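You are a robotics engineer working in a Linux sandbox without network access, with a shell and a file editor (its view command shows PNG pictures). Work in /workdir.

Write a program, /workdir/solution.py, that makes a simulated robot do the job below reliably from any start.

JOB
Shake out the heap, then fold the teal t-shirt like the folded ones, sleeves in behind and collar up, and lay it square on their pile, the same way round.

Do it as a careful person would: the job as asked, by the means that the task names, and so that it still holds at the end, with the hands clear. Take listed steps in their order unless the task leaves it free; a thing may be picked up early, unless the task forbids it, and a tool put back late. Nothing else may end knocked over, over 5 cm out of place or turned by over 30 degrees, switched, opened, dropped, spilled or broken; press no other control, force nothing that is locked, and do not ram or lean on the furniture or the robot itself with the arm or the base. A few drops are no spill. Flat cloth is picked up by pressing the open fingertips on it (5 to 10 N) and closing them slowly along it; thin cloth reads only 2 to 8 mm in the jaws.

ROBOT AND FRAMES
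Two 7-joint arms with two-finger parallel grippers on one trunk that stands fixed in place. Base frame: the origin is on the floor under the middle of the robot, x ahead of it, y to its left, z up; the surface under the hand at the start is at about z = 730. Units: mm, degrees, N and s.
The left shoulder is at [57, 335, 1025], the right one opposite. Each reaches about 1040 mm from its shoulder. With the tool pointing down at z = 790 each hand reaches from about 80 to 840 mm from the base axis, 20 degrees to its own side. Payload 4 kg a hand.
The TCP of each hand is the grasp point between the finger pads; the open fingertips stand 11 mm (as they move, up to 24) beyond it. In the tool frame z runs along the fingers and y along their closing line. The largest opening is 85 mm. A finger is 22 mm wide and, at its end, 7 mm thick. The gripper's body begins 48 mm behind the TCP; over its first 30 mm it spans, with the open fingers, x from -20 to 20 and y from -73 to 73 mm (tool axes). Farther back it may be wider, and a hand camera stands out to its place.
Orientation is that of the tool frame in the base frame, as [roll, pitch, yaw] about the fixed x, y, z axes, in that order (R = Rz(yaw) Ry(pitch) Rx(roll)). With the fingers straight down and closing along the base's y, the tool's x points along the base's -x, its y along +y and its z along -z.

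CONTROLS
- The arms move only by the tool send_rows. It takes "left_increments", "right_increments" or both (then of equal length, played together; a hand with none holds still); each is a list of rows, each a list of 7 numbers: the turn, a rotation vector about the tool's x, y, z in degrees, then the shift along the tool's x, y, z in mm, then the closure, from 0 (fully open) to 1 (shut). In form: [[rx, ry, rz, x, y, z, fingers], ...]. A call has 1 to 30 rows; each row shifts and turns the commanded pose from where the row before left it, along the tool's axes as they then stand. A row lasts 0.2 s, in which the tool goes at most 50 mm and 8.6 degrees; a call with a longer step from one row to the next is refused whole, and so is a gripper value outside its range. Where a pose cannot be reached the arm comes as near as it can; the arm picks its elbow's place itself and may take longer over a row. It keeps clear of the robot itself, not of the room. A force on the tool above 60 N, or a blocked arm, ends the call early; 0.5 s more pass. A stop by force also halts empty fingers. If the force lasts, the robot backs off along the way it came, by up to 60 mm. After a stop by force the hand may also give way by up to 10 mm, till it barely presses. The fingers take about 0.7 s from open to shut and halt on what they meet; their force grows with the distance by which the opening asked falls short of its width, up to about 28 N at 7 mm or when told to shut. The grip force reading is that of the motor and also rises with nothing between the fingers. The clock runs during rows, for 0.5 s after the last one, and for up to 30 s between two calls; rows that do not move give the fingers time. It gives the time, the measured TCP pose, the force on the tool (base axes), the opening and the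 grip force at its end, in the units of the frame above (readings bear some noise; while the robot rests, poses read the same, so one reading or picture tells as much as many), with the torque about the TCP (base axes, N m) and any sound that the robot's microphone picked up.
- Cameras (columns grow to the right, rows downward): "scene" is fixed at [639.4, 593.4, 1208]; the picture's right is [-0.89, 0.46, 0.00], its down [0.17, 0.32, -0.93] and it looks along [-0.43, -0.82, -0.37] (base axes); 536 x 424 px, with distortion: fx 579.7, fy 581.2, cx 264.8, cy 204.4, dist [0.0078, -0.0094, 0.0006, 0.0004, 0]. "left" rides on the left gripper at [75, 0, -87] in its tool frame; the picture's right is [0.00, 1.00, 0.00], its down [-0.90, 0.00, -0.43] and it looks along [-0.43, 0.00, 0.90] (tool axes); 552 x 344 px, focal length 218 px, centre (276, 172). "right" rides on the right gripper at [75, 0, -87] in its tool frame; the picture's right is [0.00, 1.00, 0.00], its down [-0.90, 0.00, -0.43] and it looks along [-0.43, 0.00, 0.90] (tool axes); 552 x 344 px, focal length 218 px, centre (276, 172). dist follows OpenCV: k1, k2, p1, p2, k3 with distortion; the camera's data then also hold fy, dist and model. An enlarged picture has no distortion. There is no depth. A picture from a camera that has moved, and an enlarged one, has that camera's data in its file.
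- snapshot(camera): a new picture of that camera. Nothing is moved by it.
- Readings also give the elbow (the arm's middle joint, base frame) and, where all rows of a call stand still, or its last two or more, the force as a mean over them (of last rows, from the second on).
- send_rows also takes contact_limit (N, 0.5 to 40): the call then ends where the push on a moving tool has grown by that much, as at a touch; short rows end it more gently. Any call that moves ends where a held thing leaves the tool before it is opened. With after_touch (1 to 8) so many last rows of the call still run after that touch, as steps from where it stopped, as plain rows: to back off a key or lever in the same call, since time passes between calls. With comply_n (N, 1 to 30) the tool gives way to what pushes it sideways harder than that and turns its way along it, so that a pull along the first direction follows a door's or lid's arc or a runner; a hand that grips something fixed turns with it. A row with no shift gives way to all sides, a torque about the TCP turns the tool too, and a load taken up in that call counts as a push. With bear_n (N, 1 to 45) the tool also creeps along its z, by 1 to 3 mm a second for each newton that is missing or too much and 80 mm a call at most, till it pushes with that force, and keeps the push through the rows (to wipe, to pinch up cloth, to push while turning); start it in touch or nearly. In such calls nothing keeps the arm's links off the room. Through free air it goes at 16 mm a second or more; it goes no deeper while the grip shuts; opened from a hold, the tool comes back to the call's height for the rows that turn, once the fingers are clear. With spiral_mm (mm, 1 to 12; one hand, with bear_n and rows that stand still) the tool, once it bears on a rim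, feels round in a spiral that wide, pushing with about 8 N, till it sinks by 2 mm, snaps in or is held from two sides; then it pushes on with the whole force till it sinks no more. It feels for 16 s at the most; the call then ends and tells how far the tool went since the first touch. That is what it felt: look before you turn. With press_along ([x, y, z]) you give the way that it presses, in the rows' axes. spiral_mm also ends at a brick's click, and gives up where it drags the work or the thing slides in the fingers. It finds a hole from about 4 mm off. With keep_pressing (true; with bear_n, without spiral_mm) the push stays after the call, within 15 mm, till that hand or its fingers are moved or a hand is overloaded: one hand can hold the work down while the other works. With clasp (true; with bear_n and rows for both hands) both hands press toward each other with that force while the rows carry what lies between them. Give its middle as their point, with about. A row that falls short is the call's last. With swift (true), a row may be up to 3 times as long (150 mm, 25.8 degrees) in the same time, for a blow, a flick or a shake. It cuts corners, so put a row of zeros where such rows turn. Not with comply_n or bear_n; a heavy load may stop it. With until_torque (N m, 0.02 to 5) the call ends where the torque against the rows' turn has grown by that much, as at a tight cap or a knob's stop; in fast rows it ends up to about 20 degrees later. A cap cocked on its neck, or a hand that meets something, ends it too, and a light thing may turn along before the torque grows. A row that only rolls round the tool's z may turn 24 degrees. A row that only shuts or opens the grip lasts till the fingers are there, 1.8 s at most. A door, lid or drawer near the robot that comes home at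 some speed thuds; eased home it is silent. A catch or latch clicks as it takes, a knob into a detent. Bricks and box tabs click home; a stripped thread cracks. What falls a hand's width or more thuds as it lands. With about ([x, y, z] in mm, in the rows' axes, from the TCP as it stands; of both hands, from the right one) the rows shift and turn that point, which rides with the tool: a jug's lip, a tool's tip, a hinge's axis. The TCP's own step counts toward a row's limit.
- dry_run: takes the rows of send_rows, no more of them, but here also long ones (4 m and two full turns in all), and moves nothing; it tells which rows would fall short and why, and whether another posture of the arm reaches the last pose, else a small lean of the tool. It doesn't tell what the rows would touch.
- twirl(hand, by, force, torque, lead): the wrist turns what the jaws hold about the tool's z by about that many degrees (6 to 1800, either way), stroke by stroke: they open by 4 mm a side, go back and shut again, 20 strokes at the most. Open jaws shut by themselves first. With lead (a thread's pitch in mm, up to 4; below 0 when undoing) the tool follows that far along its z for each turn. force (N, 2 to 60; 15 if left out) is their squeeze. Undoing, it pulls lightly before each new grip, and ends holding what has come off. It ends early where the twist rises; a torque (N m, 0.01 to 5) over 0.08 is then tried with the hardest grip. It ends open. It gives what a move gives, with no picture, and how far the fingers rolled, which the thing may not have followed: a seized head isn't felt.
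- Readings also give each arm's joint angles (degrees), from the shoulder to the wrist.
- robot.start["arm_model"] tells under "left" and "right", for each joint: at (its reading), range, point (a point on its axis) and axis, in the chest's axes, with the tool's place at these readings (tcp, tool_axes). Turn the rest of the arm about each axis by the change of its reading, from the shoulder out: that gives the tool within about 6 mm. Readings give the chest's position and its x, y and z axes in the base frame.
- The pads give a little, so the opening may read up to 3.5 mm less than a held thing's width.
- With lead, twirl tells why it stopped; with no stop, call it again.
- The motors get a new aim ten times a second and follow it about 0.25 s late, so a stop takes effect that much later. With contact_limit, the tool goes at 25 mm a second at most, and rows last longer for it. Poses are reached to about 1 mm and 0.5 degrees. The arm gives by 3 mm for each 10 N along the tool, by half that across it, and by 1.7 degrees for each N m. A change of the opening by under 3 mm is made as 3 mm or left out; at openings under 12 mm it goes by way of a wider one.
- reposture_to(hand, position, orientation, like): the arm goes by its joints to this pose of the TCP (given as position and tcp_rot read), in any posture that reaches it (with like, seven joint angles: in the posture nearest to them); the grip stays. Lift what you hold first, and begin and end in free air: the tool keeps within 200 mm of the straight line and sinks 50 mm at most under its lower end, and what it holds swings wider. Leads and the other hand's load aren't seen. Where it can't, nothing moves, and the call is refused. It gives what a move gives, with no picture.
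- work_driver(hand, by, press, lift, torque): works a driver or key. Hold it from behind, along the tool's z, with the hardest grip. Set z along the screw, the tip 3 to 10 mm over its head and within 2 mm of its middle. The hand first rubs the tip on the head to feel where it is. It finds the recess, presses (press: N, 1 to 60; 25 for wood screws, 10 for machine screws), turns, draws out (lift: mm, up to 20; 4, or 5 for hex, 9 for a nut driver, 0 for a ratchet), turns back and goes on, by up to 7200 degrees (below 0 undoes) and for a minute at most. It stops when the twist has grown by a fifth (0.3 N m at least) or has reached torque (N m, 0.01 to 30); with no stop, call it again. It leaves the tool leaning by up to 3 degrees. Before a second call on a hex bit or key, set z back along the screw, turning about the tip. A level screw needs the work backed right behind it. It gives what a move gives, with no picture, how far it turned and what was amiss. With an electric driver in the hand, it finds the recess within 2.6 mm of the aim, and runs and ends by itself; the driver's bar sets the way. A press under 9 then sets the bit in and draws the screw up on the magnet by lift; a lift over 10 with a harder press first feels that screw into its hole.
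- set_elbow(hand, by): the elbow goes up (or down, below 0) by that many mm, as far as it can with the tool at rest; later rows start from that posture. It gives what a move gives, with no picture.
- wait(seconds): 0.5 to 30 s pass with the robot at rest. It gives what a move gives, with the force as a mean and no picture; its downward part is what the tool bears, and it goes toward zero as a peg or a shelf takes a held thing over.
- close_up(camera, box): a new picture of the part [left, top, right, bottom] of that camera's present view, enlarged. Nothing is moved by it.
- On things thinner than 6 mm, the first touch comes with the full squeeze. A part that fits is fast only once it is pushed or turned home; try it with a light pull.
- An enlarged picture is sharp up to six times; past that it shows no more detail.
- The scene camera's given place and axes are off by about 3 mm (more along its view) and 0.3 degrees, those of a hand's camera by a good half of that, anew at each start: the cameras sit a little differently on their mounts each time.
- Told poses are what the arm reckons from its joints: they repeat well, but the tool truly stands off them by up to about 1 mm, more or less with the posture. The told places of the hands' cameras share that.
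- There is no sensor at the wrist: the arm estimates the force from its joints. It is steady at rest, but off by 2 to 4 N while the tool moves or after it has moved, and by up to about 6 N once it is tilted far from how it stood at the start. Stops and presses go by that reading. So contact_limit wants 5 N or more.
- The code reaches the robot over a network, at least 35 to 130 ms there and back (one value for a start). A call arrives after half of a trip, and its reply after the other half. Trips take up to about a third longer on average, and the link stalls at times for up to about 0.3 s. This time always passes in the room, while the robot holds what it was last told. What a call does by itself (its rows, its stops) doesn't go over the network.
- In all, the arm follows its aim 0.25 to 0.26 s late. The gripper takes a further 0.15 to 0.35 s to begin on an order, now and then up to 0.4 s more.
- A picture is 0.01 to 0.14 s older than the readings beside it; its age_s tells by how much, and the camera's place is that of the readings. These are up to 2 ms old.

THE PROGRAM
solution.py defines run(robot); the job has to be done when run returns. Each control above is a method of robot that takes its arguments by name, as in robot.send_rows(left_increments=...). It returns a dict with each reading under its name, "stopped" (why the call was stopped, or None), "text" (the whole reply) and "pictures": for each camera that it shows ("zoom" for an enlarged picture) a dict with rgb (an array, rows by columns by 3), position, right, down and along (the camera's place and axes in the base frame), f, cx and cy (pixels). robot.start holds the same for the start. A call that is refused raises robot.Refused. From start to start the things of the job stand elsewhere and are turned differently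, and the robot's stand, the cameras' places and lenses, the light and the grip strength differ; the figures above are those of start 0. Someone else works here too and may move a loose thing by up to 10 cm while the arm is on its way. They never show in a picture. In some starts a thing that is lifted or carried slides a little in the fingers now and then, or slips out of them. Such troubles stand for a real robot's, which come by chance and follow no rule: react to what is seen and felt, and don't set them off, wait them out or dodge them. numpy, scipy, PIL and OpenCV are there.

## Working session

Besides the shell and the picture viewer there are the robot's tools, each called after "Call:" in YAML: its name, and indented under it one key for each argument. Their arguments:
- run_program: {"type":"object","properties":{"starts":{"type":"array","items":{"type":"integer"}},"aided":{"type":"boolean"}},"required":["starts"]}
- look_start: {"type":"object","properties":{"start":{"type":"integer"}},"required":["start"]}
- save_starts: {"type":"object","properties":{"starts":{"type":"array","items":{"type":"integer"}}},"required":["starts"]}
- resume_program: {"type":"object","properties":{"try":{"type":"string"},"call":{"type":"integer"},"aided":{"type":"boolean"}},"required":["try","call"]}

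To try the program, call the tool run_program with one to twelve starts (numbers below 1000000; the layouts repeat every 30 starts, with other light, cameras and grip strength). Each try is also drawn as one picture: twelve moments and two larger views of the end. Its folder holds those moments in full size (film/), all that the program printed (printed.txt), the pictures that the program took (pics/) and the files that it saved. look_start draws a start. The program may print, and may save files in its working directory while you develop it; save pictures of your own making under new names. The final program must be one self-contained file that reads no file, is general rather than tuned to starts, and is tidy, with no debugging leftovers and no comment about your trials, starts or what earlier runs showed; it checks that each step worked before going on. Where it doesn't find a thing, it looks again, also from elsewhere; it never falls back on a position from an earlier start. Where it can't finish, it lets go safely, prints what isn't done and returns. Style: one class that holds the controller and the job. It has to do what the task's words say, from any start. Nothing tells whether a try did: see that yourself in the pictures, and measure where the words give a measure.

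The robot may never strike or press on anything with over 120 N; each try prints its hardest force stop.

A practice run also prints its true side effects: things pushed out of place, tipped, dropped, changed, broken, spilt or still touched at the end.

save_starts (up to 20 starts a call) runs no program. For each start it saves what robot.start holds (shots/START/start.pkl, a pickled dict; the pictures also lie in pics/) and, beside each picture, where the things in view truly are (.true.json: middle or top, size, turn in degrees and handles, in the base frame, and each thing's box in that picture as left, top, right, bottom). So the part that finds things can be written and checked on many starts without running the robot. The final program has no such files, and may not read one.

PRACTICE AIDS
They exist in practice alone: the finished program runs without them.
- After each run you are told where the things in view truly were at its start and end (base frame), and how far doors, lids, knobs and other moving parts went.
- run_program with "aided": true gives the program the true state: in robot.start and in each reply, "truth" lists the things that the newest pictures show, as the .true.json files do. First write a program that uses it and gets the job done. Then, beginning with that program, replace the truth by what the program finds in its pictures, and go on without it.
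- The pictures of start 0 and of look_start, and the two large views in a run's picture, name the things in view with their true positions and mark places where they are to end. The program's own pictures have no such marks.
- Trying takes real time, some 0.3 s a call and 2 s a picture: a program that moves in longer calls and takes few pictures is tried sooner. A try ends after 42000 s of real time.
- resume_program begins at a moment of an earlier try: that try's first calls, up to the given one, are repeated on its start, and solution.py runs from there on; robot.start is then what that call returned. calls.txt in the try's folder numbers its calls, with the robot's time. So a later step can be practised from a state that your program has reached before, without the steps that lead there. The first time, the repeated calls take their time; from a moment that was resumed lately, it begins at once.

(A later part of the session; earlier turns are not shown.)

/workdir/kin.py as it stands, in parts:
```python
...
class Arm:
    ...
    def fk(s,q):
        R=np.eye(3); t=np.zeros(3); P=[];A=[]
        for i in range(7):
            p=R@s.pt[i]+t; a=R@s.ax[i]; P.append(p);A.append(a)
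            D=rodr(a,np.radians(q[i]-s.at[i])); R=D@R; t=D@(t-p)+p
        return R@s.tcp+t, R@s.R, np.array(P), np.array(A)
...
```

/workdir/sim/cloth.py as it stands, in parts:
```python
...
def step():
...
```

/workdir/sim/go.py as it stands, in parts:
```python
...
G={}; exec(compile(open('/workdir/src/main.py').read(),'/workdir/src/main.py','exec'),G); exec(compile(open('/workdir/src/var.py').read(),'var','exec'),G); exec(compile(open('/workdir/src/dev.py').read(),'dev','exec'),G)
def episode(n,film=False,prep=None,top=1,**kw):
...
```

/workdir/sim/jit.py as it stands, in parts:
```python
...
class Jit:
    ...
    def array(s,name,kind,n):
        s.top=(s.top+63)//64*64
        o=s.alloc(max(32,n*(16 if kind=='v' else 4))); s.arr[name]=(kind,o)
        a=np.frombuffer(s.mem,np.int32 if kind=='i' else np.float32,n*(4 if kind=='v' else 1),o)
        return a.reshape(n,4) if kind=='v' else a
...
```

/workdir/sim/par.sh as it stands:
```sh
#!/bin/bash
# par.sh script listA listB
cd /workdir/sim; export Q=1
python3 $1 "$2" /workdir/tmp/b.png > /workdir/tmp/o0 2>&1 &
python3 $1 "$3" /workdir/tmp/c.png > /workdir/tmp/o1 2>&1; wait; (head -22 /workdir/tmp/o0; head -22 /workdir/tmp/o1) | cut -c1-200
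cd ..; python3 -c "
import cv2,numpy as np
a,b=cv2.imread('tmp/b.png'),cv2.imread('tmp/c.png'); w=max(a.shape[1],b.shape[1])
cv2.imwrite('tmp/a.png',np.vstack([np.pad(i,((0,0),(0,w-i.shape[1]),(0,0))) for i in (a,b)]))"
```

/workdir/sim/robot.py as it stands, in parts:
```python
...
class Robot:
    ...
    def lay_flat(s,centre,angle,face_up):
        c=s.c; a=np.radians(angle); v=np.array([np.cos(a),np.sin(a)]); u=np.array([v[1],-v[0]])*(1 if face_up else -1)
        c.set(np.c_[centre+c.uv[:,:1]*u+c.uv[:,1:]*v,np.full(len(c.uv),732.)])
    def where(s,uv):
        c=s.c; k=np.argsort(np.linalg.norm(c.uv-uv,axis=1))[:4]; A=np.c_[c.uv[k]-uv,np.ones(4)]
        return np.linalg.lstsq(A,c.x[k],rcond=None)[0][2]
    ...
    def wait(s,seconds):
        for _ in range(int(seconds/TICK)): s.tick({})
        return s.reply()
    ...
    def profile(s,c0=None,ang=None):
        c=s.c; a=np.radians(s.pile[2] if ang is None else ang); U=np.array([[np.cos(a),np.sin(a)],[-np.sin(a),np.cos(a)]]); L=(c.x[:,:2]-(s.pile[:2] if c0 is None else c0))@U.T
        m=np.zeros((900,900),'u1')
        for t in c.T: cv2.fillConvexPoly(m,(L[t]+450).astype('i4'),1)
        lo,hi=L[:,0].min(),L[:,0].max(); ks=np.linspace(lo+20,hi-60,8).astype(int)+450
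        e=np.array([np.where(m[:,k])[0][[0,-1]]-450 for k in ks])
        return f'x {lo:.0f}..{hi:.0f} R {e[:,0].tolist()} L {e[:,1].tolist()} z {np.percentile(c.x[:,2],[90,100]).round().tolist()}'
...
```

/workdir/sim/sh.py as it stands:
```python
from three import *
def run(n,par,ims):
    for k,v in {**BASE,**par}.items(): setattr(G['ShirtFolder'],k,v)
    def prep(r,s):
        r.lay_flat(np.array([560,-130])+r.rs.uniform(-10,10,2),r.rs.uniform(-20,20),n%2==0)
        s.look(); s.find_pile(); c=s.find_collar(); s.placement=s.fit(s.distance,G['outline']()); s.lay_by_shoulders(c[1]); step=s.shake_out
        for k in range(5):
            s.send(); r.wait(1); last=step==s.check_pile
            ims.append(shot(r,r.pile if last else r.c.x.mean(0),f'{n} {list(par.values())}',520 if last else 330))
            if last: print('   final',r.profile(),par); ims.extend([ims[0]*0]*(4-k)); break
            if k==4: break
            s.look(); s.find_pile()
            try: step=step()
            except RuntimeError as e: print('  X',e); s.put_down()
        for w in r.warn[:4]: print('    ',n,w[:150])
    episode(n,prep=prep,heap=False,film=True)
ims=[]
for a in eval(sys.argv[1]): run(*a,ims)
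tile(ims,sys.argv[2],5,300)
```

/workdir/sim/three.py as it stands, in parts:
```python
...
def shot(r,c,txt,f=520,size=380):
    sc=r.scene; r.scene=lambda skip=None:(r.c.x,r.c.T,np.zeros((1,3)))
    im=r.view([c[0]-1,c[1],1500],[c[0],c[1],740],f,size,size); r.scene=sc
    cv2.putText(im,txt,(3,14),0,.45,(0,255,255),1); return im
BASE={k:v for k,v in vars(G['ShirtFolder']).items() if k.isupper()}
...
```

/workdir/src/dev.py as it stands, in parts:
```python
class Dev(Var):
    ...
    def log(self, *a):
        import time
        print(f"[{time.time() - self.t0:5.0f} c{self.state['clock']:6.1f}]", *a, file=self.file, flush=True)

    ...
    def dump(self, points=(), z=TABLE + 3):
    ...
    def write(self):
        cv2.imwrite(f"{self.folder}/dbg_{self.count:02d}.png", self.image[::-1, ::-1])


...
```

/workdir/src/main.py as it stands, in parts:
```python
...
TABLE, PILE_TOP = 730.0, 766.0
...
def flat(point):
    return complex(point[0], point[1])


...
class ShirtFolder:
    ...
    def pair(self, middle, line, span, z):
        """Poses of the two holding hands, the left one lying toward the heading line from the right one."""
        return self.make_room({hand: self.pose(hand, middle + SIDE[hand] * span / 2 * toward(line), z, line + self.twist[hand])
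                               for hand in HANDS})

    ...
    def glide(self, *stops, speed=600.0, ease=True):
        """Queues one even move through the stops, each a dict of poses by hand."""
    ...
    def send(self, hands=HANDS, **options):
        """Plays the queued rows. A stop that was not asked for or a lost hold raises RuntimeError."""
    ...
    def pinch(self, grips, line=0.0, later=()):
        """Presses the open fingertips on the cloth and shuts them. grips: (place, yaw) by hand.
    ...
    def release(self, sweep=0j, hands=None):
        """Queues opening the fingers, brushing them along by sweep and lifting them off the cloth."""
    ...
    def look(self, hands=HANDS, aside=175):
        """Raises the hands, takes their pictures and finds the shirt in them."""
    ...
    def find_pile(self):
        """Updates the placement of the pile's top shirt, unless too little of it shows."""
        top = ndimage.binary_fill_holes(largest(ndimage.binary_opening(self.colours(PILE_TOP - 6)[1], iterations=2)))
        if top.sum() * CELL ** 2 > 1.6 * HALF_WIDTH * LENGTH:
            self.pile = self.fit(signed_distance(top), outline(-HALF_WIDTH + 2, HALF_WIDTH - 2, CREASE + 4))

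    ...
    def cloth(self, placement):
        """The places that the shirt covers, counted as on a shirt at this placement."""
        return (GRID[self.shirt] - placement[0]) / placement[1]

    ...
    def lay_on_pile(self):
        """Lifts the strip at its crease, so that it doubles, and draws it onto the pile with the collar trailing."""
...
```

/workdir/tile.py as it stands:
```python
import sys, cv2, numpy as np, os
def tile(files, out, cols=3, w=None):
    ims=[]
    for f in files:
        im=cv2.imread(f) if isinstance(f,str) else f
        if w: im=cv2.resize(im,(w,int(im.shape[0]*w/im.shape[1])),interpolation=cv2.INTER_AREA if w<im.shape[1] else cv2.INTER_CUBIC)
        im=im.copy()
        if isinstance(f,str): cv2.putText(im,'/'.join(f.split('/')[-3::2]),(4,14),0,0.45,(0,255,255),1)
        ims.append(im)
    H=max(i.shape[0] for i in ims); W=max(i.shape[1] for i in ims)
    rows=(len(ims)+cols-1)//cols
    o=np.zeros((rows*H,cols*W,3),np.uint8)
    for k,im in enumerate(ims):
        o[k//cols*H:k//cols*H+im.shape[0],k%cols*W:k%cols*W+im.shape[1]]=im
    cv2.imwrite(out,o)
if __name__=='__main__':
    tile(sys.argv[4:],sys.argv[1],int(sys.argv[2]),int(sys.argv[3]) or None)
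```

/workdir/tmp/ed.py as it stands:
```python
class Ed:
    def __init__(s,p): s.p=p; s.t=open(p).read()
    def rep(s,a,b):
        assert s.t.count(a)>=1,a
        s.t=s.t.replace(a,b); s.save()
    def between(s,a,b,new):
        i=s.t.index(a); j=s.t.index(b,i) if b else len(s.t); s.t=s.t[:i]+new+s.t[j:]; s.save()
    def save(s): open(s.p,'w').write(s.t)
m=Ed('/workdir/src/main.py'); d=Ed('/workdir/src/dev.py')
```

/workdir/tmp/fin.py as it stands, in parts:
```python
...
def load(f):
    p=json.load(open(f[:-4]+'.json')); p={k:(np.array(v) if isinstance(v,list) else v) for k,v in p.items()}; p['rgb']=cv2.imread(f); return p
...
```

View /workdir/tmp/a.png

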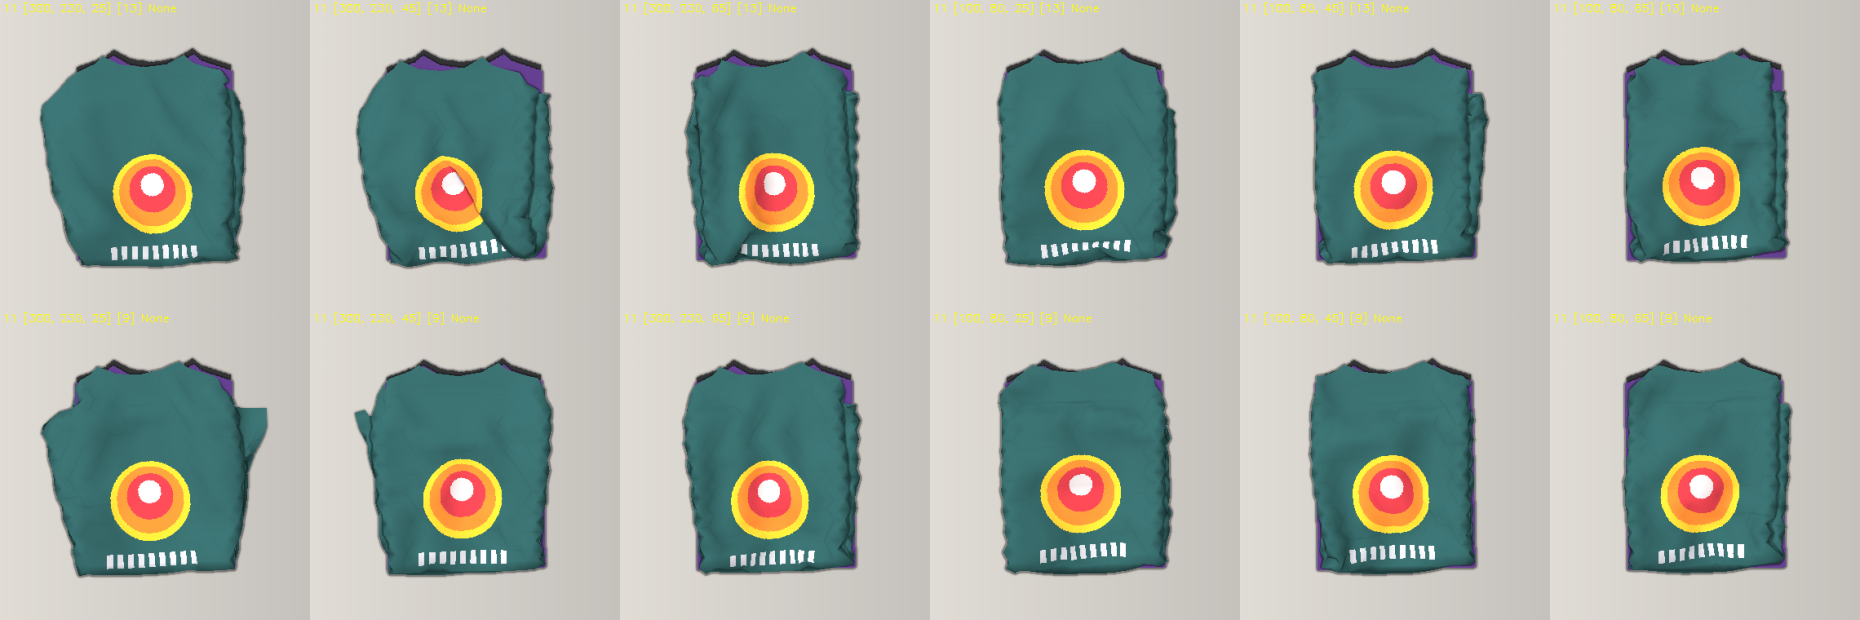

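```bash
cd /workdir; python3 - <<'E'
exec(open('/workdir/tmp/ed.py').read())
m.between("        run_in = np.array([340","        self.release(-30 * way)","""        run_in = [(self.X1 + 1j * self.Y1, self.A1, self.Z1), (self.X2 + 1j * self.Y2, self.A2, self.Z2), (130 + 1j * self.Y3, self.A3, self.Z3), (0, 0, 18)]
        keys = [(middle + along * axis, line, TABLE + rise) for along, rise in ((self.BACK, self.H0), (self.BACK - self.ROLL, self.LIFT))]
        keys += [(origin + way * (held + place), final + turn, PILE_TOP + rise) for place, turn, rise in run_in]
        keys = np.array([(place.real, place.imag, z, turned) for place, turned, z in keys])
        walked = np.r_[0, np.cumsum(np.linalg.norm(np.diff(keys[:, :3], axis=0), axis=1))]
        path = PchipInterpolator(walked, keys)(np.linspace(0, walked[-1], 25))
        self.pinch(grips, line, [(flat(key), key[3], span) for key in path[::6]])
        self.glide(*(self.pair(middle + along * axis, line, span + self.PULL, TABLE + rise)
                     for along, rise in ((self.BACK / 14, 25), (self.BACK / 2, self.HB), (self.BACK, self.H0))), speed=300)
        self.glide(*(self.pair(flat(key), key[3], span + self.PULL, key[2]) for key in path), speed=self.SPEED)
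""")
m.between("    H0, W, UIN","    FIRST,","""    H0, W, UIN, LIFT, SPEED, WALK, TAUT, BACK, HELD = 100, 128, 45, 80, 300, 180, 12, 300, 22
    X1, Y1, A1, Z1, X2, Y2, A2, Z2, Y3, A3, Z3, ROLL, HB, PULL = 390, -120, -35, 80, 310, 15, -5, 80, 17, 0, 70, 450, 70, 6
""")
E
cat > sim/op.py <<'E'
from three import *
def score(r):
    c=r.c; a=np.radians(r.pile[2]); U=np.array([[np.cos(a),np.sin(a)],[-np.sin(a),np.cos(a)]]); L=(c.x[:,:2]-r.pile[:2])@U.T
    out=[]
    for T in (c.T,c.T[(c.uv[c.T][...,1]>-90).all(1)]):
        m=np.zeros((900,900),'u1')
        for t in T: cv2.fillConvexPoly(m,(L[t]+450).astype('i4'),1)
        e=np.array([np.r_[np.where(m[:,k])[0],450][[0,-2 if m[:,k].any() else 0]]-450 for k in np.linspace(-158,115,12).astype(int)+450])
        out.append(np.r_[e[:,0]+132,e[:,1]-132]); lo=np.array([np.r_[np.where(m[k])[0],450][0]-450 for k in np.linspace(-110,110,8).astype(int)+450])
    e=np.r_[out[0],out[1],lo+181,[L[:,0].max()-176]*3]
    return np.sqrt(np.mean(e**2.))+0.3*np.abs(e).max()+0.25*np.abs(out[0]-out[1]).max()+0.3*max(c.x[:,2].max()-818,0)+3*len(r.warn)
def run(n,par={},cloth={},layers=None,ims=None):
    for k,v in {**BASE,**par}.items(): setattr(G['Var'],k,v)
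    name=f"/workdir/sim/heaps/strip{n}_{cloth.get('bend',9)}_{par.get('KEY','')}.pkl"; res=[99]
    def prep(r,s):
        if not os.path.exists(name):
            r.lay_flat(np.array([630,-140])+r.rs.uniform(-10,10,2),-12+r.rs.uniform(-3,3),True); s.collar_way=1+0j; step=s.shake_out
            for k in range(2):
                s.look(); s.find_pile(); step=step(); s.send(); r.wait(1)
            print('   made',step==s.lay_on_pile,r.profile(r.where([0,-40])[:2],-90)); pickle.dump(r.c.x,open(name,'wb'))
        r.c.set(pickle.load(open(name,'rb'))); r.quiet=0; r.wait(.3); s.collar_way=-1j; r.on=1; r.warn.clear()
        s.look(); s.find_pile(); r.layers=layers
        try: s.lay_on_pile()
        except (RuntimeError,Refused) as e: print('  X',e); return
        s.send(); res[0]=score(r)
        if ims is not None:
            ims.append(shot(r,r.pile,f'{n} {list(par.values())} {list(cloth.values())} {layers}',520)); print(f' {res[0]:.1f}',n,r.profile(),list(par.values()),list(cloth.values()),layers)
            for w in r.warn[:2]: print('    ',w[:150])
    episode(n,prep=prep,heap=False,cloth=cloth); return res[0]
if __name__=='__main__':
    ims=[]
    for a in eval(sys.argv[1]): run(*a,ims=ims)
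    tile(ims,sys.argv[2],int(os.environ.get('COLS',6)),310)
E
L="[(11,dict(BACK=b,ROLL=r,H0=h,LIFT=h),dict(bend=13),LAY) for b,r in ((250,170),(250,450),(320,520)) for h in (70,120)]"; time sim/par.sh op.py "${L/LAY/1}" "${L/LAY/None}"
```

```text
 46.4 11 x -180..172 R [-105, -132, -141, -164, -169, -170, -173, -163] L [116, 128, 129, 133, 132, 131, 134, 135] z [803.0, 835.0] [250, 170, 70, 70] [13] 1
 35.2 11 x -181..179 R [-119, -121, -138, -146, -157, -160, -171, -177] L [117, 133, 134, 132, 133, 133, 132, 137] z [800.0, 824.0] [250, 170, 120, 120] [13] 1
 39.2 11 x -180..172 R [-107, -128, -131, -133, -134, -133, -145, -126] L [122, 129, 130, 134, 137, 139, 142, 144] z [803.0, 834.0] [250, 450, 70, 70] [13] 1
 36.8 11 x -184..181 R [-109, -119, -121, -132, -137, -138, -137, -104] L [131, 145, 155, 157, 158, 163, 164, 151] z [799.0, 824.0] [250, 450, 120, 120] [13] 1
 48.9 11 x -184..172 R [-111, -117, -121, -128, -133, -133, -135, -137] L [115, 143, 153, 154, 154, 146, 148, 154] z [801.0, 840.0] [320, 520, 70, 70] [13] 1
 40.0 11 x -186..180 R [-110, -130, -142, -142, -143, -140, -132, -97] L [124, 142, 148, 153, 153, 156, 161, 148] z [800.0, 828.0] [320, 520, 120, 120] [13] 1
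 26.1 11 x -182..171 R [-128, -137, -145, -150, -157, -158, -157, -141] L [131, 129, 131, 133, 129, 130, 125, 125] z [802.0, 821.0] [250, 170, 70, 70] [13] None
 31.0 11 x -181..175 R [-134, -146, -151, -153, -153, -150, -148, -127] L [134, 133, 134, 138, 136, 135, 138, 144] z [799.0, 821.0] [250, 170, 120, 120] [13] None
 30.4 11 x -190..178 R [-136, -148, -153, -154, -156, -159, -162, -126] L [124, 128, 129, 132, 132, 135, 137, 146] z [797.0, 820.0] [250, 450, 70, 70] [13] None
 28.0 11 x -183..173 R [-130, -135, -132, -133, -129, -127, -123, -105] L [135, 132, 132, 133, 137, 141, 143, 151] z [799.0, 821.0] [250, 450, 120, 120] [13] None
 28.1 11 x -184..179 R [-130, -139, -143, -146, -150, -143, -135, -109] L [122, 127, 131, 137, 144, 147, 151, 155] z [796.0, 817.0] [320, 520, 70, 70] [13] None
 26.6 11 x -183..172 R [-129, -144, -142, -137, -135, -124, -115, -121] L [128, 138, 140, 143, 143, 148, 148, 146] z [800.0, 826.0] [320, 520, 120, 120] [13] None
real	0m47.534s
user	1m32.642s
sys	0m1.196s
```

View /workdir/tmp/a.png

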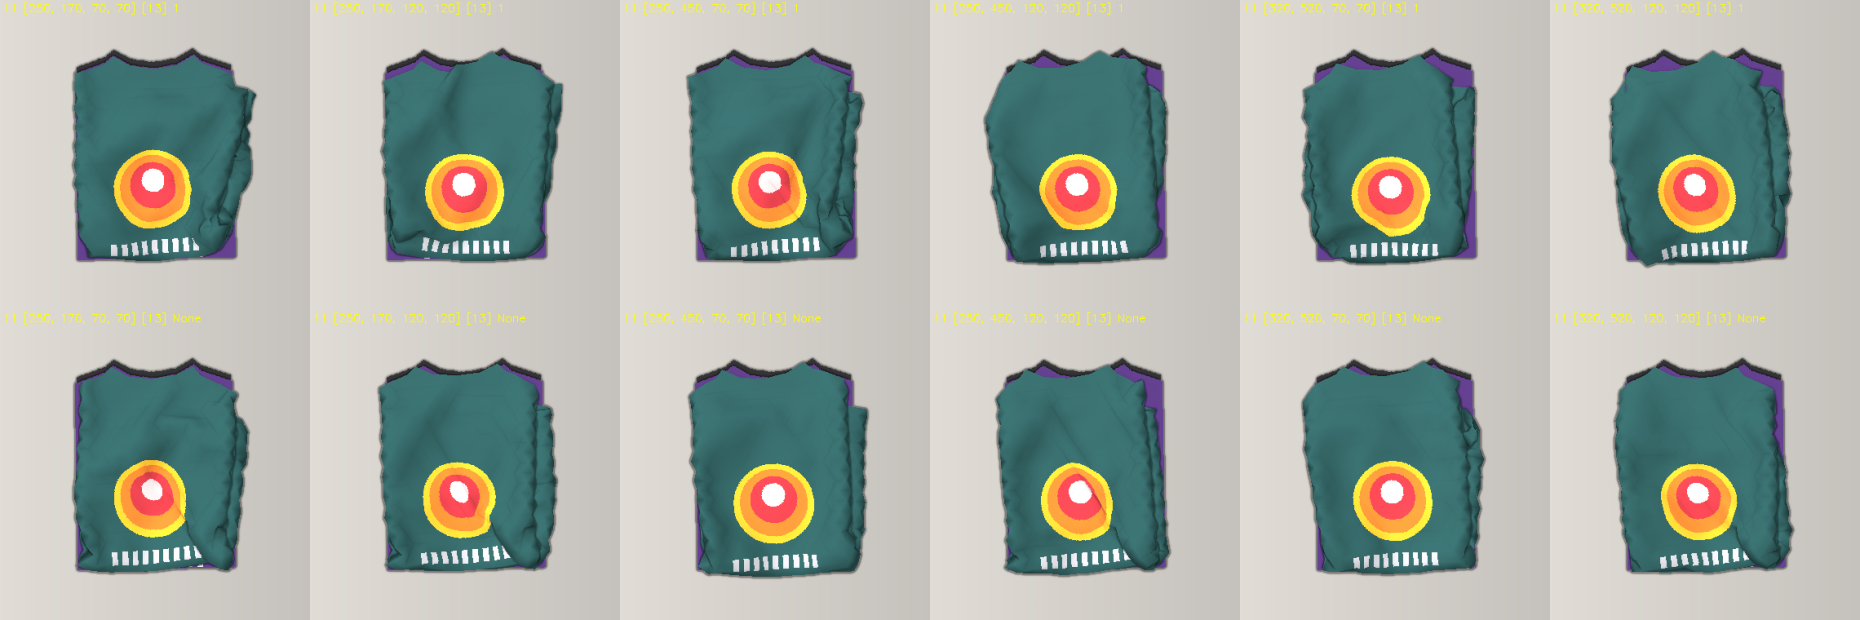

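```bash
cd /workdir; python3 - <<'E'
exec(open('/workdir/tmp/ed.py').read())
m.rep("for along, rise in ((self.BACK, self.H0), (self.BACK - self.ROLL, self.LIFT))]","for along, rise in ((self.BACK, self.H0), (self.BACK - self.ROLL + 1j * self.SKEW, self.LIFT))]")
m.rep("ROLL, HB, PULL = 390","ROLL, HB, PULL, SKEW = 390"); m.rep("450, 70, 6\n","450, 70, 6, 0\n")
o=Ed('/workdir/sim/op.py')
o.rep("""strip{n}_{cloth.get('bend',9)}_{par.get('KEY','')}.pkl""","""strip{n%2+10}_{cloth.get('bend',9)}_{par.get('KEY','')}.pkl""")
E
cat > sim/es.py <<'E'
from op import *
import json
R=dict(UIN=(25,62),BACK=(120,320),HB=(40,130),H0=(40,170),ROLL=(150,520),LIFT=(30,170),SKEW=(-60,120),X1=(300,470),Y1=(-240,-40),A1=(-80,-15),Z1=(35,170),
       X2=(200,360),Y2=(-70,50),A2=(-45,15),Z2=(35,170),Y3=(-25,40),A3=(-15,15),Z3=(25,100),PULL=(0,22),SPEED=(200,500))
if len(sys.argv)>3: R=eval(open(sys.argv[3]).read())
lo,hi=np.array(list(R.values()),float).T; DB=sys.argv[1]
def load():
    rows=[json.loads(l) for l in open(DB)] if os.path.exists(DB) else []
    if len(rows)<60: return rows,None,None
    X=np.array([r['x'] for r in rows]); y=np.log([r['y'] for r in rows]); F=np.array([[r['n']==k for k in(11,10,5,3,25,18)]+[r['bend']-11,r['lay']==1,r['lay']==2,r['mu'],r['mt']] for r in rows],float)
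    t=np.arange(len(y))/len(y); A=np.c_[F,t,t*t]; y=y-F@np.linalg.lstsq(A,y,rcond=None)[0][:F.shape[1]]
    return rows,X,y
def dist():
    rows,X,y=load()
    if X is None: return np.full(len(lo),.5),np.eye(len(lo))*.27**2
    k=np.arange(len(y))[-max(150,len(y)//2):]; k=k[np.argsort(y[k])[:max(15,len(k)//6)]]; C=np.cov(X[k].T)
    return X[k].mean(0),.5*C+.5*np.diag(np.diag(C))+np.eye(len(lo))*.05**2
if sys.argv[2]=='show':
    rows,X,y=load(); mu,C=dist(); print(len(rows),[round(np.median([r['y'] for r in rows[i:i+100]]),1) for i in range(0,len(rows),100)])
    print('dict('+','.join(f'{k}={v:.0f}' for k,v in zip(R,lo+mu*(hi-lo)))+')'); print(dict(zip(R,np.round(np.sqrt(np.diag(C))*(hi-lo)).tolist())))
    for key in('n','lay','bend'): print(key,{v:round(np.median([r['y'] for r in rows[-300:] if r[key]==v]),1) for v in {r[key] for r in rows}})
    sys.exit()
rs=np.random.RandomState(os.getpid()); end=time.time()+float(sys.argv[2])
while time.time()<end:
    x=np.clip(rs.multivariate_normal(*dist()),0,1); row=dict(x=x.round(3).tolist(),n=int(rs.choice([11,10,5,3,25,18])),bend=int(rs.choice([9,13])),lay=[1,2,None][rs.randint(3)],mu=rs.uniform(.5,.9),mt=rs.uniform(.5,.9))
    try: row['y']=float(run(row['n'],dict(zip(R,lo+x*(hi-lo))),dict(bend=row['bend'],mu=row['mu'],mu_table=row['mt']),row['lay']))
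    except Exception as e: print(repr(e)); continue
    open(DB,'a').write(json.dumps(row)+'\n')
E
sim/par.sh op.py "[(10,{},dict(bend=9),1)]" "[(11,{},dict(bend=9),1)]"; ls sim/heaps
cd sim; cp ../src/main.py ../tmp/main_es.py; for i in 0 1; do Q=1 nohup python3 es.py /workdir/tmp/es1.jsonl 9000 > ../tmp/es$i.out 2>&1 & done; sleep 1; echo started
```

```text
   made True x -354..314 R [-136, -134, -129, -132, -130, -131, -130, -131] L [125, 123, 120, 124, 122, 124, 123, 126] z [749.0, 760.0]
 31.0 10 x -179..181 R [-111, -118, -133, -129, -129, -127, -111, -105] L [131, 139, 152, 152, 152, 149, 156, 150] z [801.0, 819.0] [] [9] 1
 25.3 11 x -174..182 R [-117, -123, -133, -135, -137, -137, -134, -115] L [116, 122, 127, 131, 139, 144, 149, 146] z [802.0, 824.0] [] [9] 1
strip10_13_.pkl
strip10_9_.pkl
strip11_13_.pkl
strip11_9_.pkl
started
```

```bash
cd /workdir; grep -nE "XX|!!|>> (lay|fold|put)|misfit|collar" runs/011_start2/log.txt | cut -c1-170 | tail -32; grep -n -B6 -A3 "blocked" runs/011_start2/log.txt | cut -c1-260 | head -40
```

```text
85:[ 5450 c 165.6]      !! stops so far: 1
87:[ 5602 c 168.0]      !! stops so far: 1
89:[ 5689 c 169.5]      !! stops so far: 1
92:[ 6101 c 178.3]      !! stops so far: 1
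95:[ 6192 c 180.6]      !! stops so far: 1
97:[ 6203 c 184.1]      !! stops so far: 1
99:[ 6229 c 185.4]      !! stops so far: 1
101:[ 6408 c 188.4]      !! stops so far: 1
104:[ 6800 c 195.6]      !! stops so far: 1
106:[ 6850 c 196.4]      !! stops so far: 1
109:[ 7142 c 201.0]      !! stops so far: 1
111:[ 7220 c 202.4]      !! stops so far: 1
113:[ 7342 c 204.7]      !! stops so far: 1
116:[ 7482 c 207.5]      !! stops so far: 1
118:[ 7600 c 210.2]      !! stops so far: 1
119:[ 7600 c 210.2]      !! stopped in row 6 (right hand): the force on the tool changed by as much as was asked; the commanded pose now lies on the row's line, as far al
121:[ 7939 c 218.1]      !! stops so far: 1
123:[ 7955 c 223.8]      !! stops so far: 1
125:[ 7965 c 227.2]      !! stops so far: 1
127:[ 7969 c 228.7]      !! stops so far: 1
130:[ 7973 c 228.7]    collar [[616.-254.j 616.-119.j]
132:[ 7973 c 228.7]    misfit (348-30j) 131 within12 0.24 within25 0.34 max 228 beyond 29 up False
133:[ 7973 c 228.7] >> lay_by_shoulders (array([489-380j, 579 +55j]),)
136:[ 7989 c 234.5]      !! stops so far: 1
138:[ 8005 c 239.0]      !! stops so far: 1
140:[ 8032 c 240.5]      !! stops so far: 1
142:[ 8192 c 243.5]      !! stops so far: 1
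144:[ 8340 c 246.5]      !! stops so far: 1
148:[ 8689 c 253.9]      !! stops so far: 1
150:[ 8704 c 258.5]      !! stops so far: 1
152:[ 8717 c 263.7]      !! stops so far: 1
154:[ 8722 c 265.2]      !! stops so far: 1
57-[ 4580 c 136.9] sent 4 | l 278,86,762 e1,-0,-1 F1,1,1 w40.0 g0 q48,34,0,129,-2,16,-30 el7,1,1 | r 218,-171,765 e-2,-0,2 F1,-0,8 w40.5 g1 q42,32,2,140,-16,17,-9 el1,1,2
58-[ 4834 c 139.8] sent 9 bear_n | l 279,85,758 e0,-1,-4 F1,1,8 w4.4 g38 q49,35,1,129,-1,16,-30 el6,-6,-2 | r 219,-171,767 e0,0,2 F0,0,11 w4.0 g13 q43,31,3,140,-16,17,-9 el-2,4,3
59-[ 4834 c 139.8] >> hang_and_lay ((915-250j), 97, 615, (330))
60-[ 5173 c 145.4] sent 35 | l 293,16,1366 e0,0,0 F1,-1,2 w4.4 g38 q52,3,-2,47,-0,105,-57 el4,3,-0 | r 333,-319,1362 e0,0,0 F0,-1,0 w3.3 g8 q55,-18,22,64,21,108,14 el32,-96,-9
61-[ 5173 c 145.4]      !! the right upper arm leant on something, up to 29 N
62-[ 5173 c 145.4]      !! stops so far: 1
63:[ 5173 c 145.4]      !! stopped in row 15 (right hand): the arm was blocked (upper arm on something outside); the commanded pose is now the measured one
64-[ 5173 c 145.4] >> put_down 
65-[ 5335 c 148.2] sent 8 | l 291,20,1495 e2,-1,-2 F4,-2,1 w40.5 g0 q51,1,-2,30,0,105,-58 el5,1,-1 | r 328,-322,1495 e1,-2,0 F0,-2,-0 w40.0 g0 q51,-14,14,38,27,113,20 el31,-69,-3
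66-[ 5335 c 148.2]      !! the right upper arm leant on something, up to 10 N
```

```bash
cd /workdir; python3 - <<'E'
import re,glob,numpy as np
from kin import Arm
A=Arm('right'); out=[]
for f in sorted(glob.glob('runs/01[01]_start*/log.txt')):
    for l in open(f):
        m=re.search(r'>> (lay_by_diagonal|lay_by_shoulders|lay_by_hem|fold_first_side|fold_second_side|lay_on_pile)',l)
        if m: stage=m.group(1)
        m=re.search(r'\| r (\S+) .* q(\S+) el',l)
        if m:
            q=np.array(eval(m.group(2)),float); P=A.fk(q)[2]
            out.append((round(min(P[3,1],P[5,1])),f[5:16],stage,m.group(1),m.group(2),P[3].round().tolist(),P[5].round().tolist()))
for o in sorted(out)[:22]: print(*o)
E
grep -l "leant\|blocked" runs/01*/log.txt; python3 tmp/sh.py runs/011_start%d "[1,2,6,10]" 7 "slice(0,14)" 2>&1 | tail -2; cat tmp/sh.py
```

```text
runs/011_start2/log.txt
import sys,glob,cv2,numpy as np
sys.path.insert(0,'/workdir')
from tile import tile
# sh.py pattern ids cols [first:last]
pat,ids,cols=sys.argv[1],eval(sys.argv[2]),int(sys.argv[3]); sl=sys.argv[4] if len(sys.argv)>4 else f'-{cols}:'
ims=[]
for n in ids:
    fs=eval(f"sorted(glob.glob(pat%n+'/dbg_*.png'))[{sl}]")
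    row=[]
    for f in fs:
        im=cv2.imread(f)[20:-25,20:]; im=cv2.resize(im,None,fx=min(1,1900/cols/im.shape[1]),fy=min(1,1900/cols/im.shape[1]),interpolation=cv2.INTER_AREA); cv2.putText(im,f'{n}:{f[-6:-4]}',(3,14),0,.5,(0,255,255),1); row.append(im)
    ims+=row+([row[0]*0]*(-len(row)%cols) if row and len(sys.argv)<6 else [])
tile(ims,'/workdir/tmp/a.png',cols)Traceback (most recent call last):
  File "<stdin>", line 11, in <module>
NameError: name 'stage' is not defined
```

View /workdir/tmp/a.png

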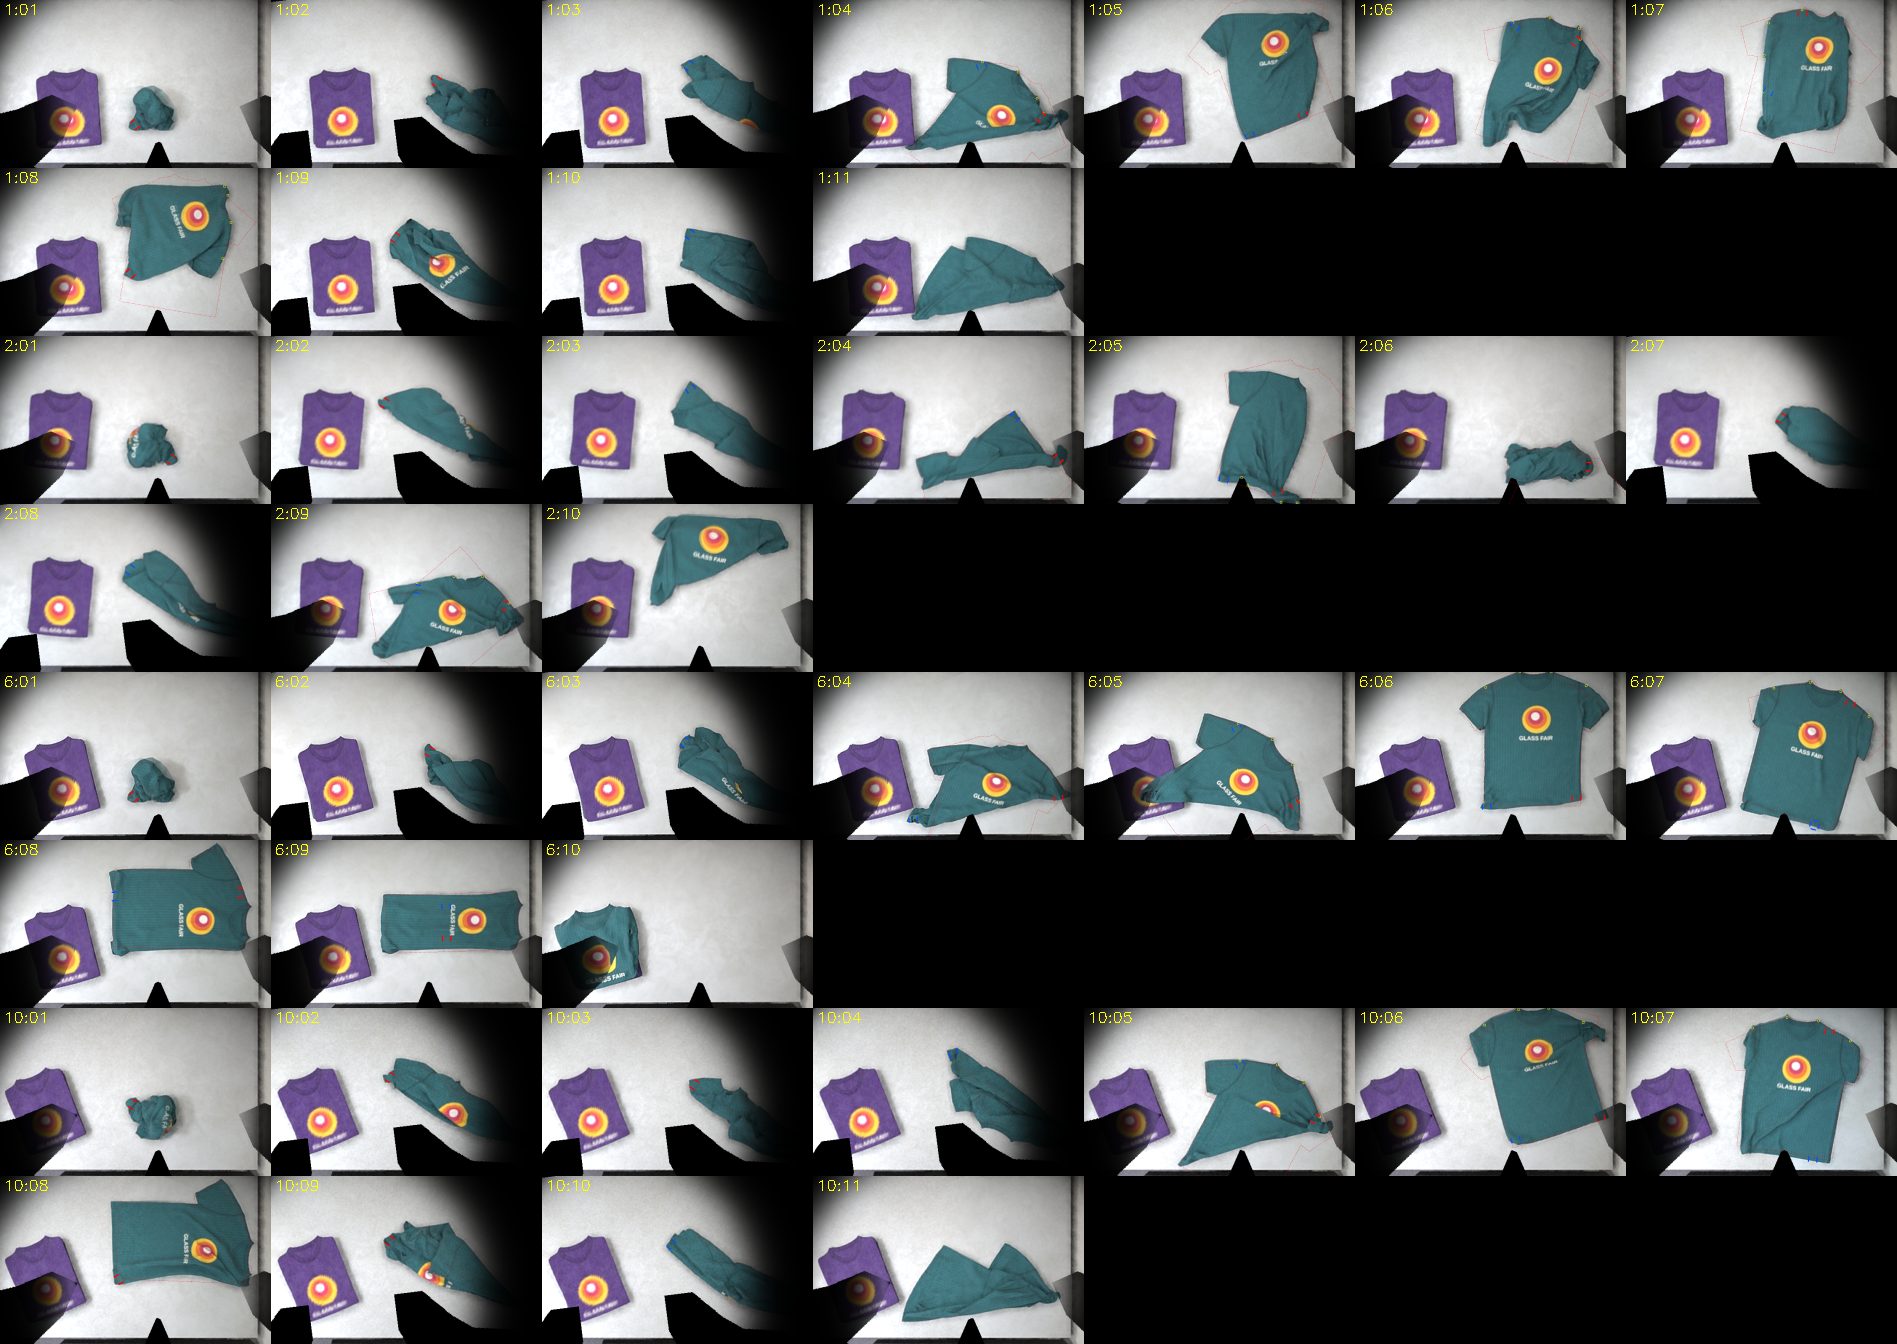

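```bash
cd /workdir; python3 tmp/sh.py runs/011_start%d "[0,3,4,5,7,8,9,11]" 6 "slice(3,9)" 2>&1 | tail -2; python3 - <<'E'
import re,glob,numpy as np
from kin import Arm
A=Arm('right'); out=[]; stage=''
for f in sorted(glob.glob('runs/01[01]_start*/log.txt')):
    for l in open(f):
        m=re.search(r'>> (lay_by_diagonal|lay_by_shoulders|lay_by_hem|fold_first_side|fold_second_side|lay_on_pile)',l)
        if m: stage=m.group(1)
        m=re.search(r'\| r (\S+) .* q(\S+) el',l)
        if m:
            q=np.array(eval(m.group(2)),float); P=A.fk(q)[2]
            out.append((round(min(P[3,1],P[5,1])),f[5:16],stage,m.group(1),m.group(2),P[3].round().tolist(),P[5].round().tolist()))
for o in sorted(out)[:12]: print(*o)
E
```

```text
-438 011_start2/ lay_by_hem 333,-319,1362 55,-18,22,64,21,108,14 [-9.0, -438.0, 1426.0] [193.0, -324.0, 1638.0]
-431 011_start0/  482,-253,1061 -29,28,-62,83,24,84,147 [224.0, -431.0, 1399.0] [484.0, -256.0, 1367.0]
-421 011_start6/ lay_by_hem 362,-416,910 -12,12,6,122,-2,46,27 [145.0, -354.0, 1436.0] [361.0, -421.0, 1218.0]
-421 011_start6/ lay_by_hem 362,-416,910 -12,12,6,122,-2,46,27 [145.0, -354.0, 1436.0] [361.0, -421.0, 1218.0]
-419 011_start2/ lay_by_hem 376,-416,910 -11,13,6,120,-2,47,157 [152.0, -353.0, 1435.0] [373.0, -419.0, 1220.0]
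-419 011_start2/ lay_by_hem 376,-416,910 -11,13,6,120,-2,47,157 [152.0, -353.0, 1435.0] [373.0, -419.0, 1220.0]
-418 011_start9/ lay_by_shoulders 384,-413,759 -14,35,2,128,-4,17,81 [293.0, -394.0, 1369.0] [382.0, -418.0, 1069.0]
-417 011_start10 lay_by_hem 436,-416,910 -7,20,8,110,-4,50,32 [203.0, -353.0, 1420.0] [436.0, -417.0, 1219.0]
-417 011_start10 lay_by_hem 436,-416,910 -7,20,8,110,-4,50,32 [203.0, -353.0, 1420.0] [436.0, -417.0, 1219.0]
-417 011_start2/ lay_by_hem 376,-416,758 -17,35,-2,129,4,16,151 [289.0, -406.0, 1370.0] [376.0, -417.0, 1068.0]
-417 011_start6/ lay_by_hem 362,-417,763 -15,33,2,132,-5,15,30 [280.0, -395.0, 1378.0] [358.0, -417.0, 1074.0]
-416 011_start4/ lay_by_shoulders 411,-416,910 -10,17,5,114,-2,48,68 [181.0, -357.0, 1427.0] [411.0, -416.0, 1221.0]
```

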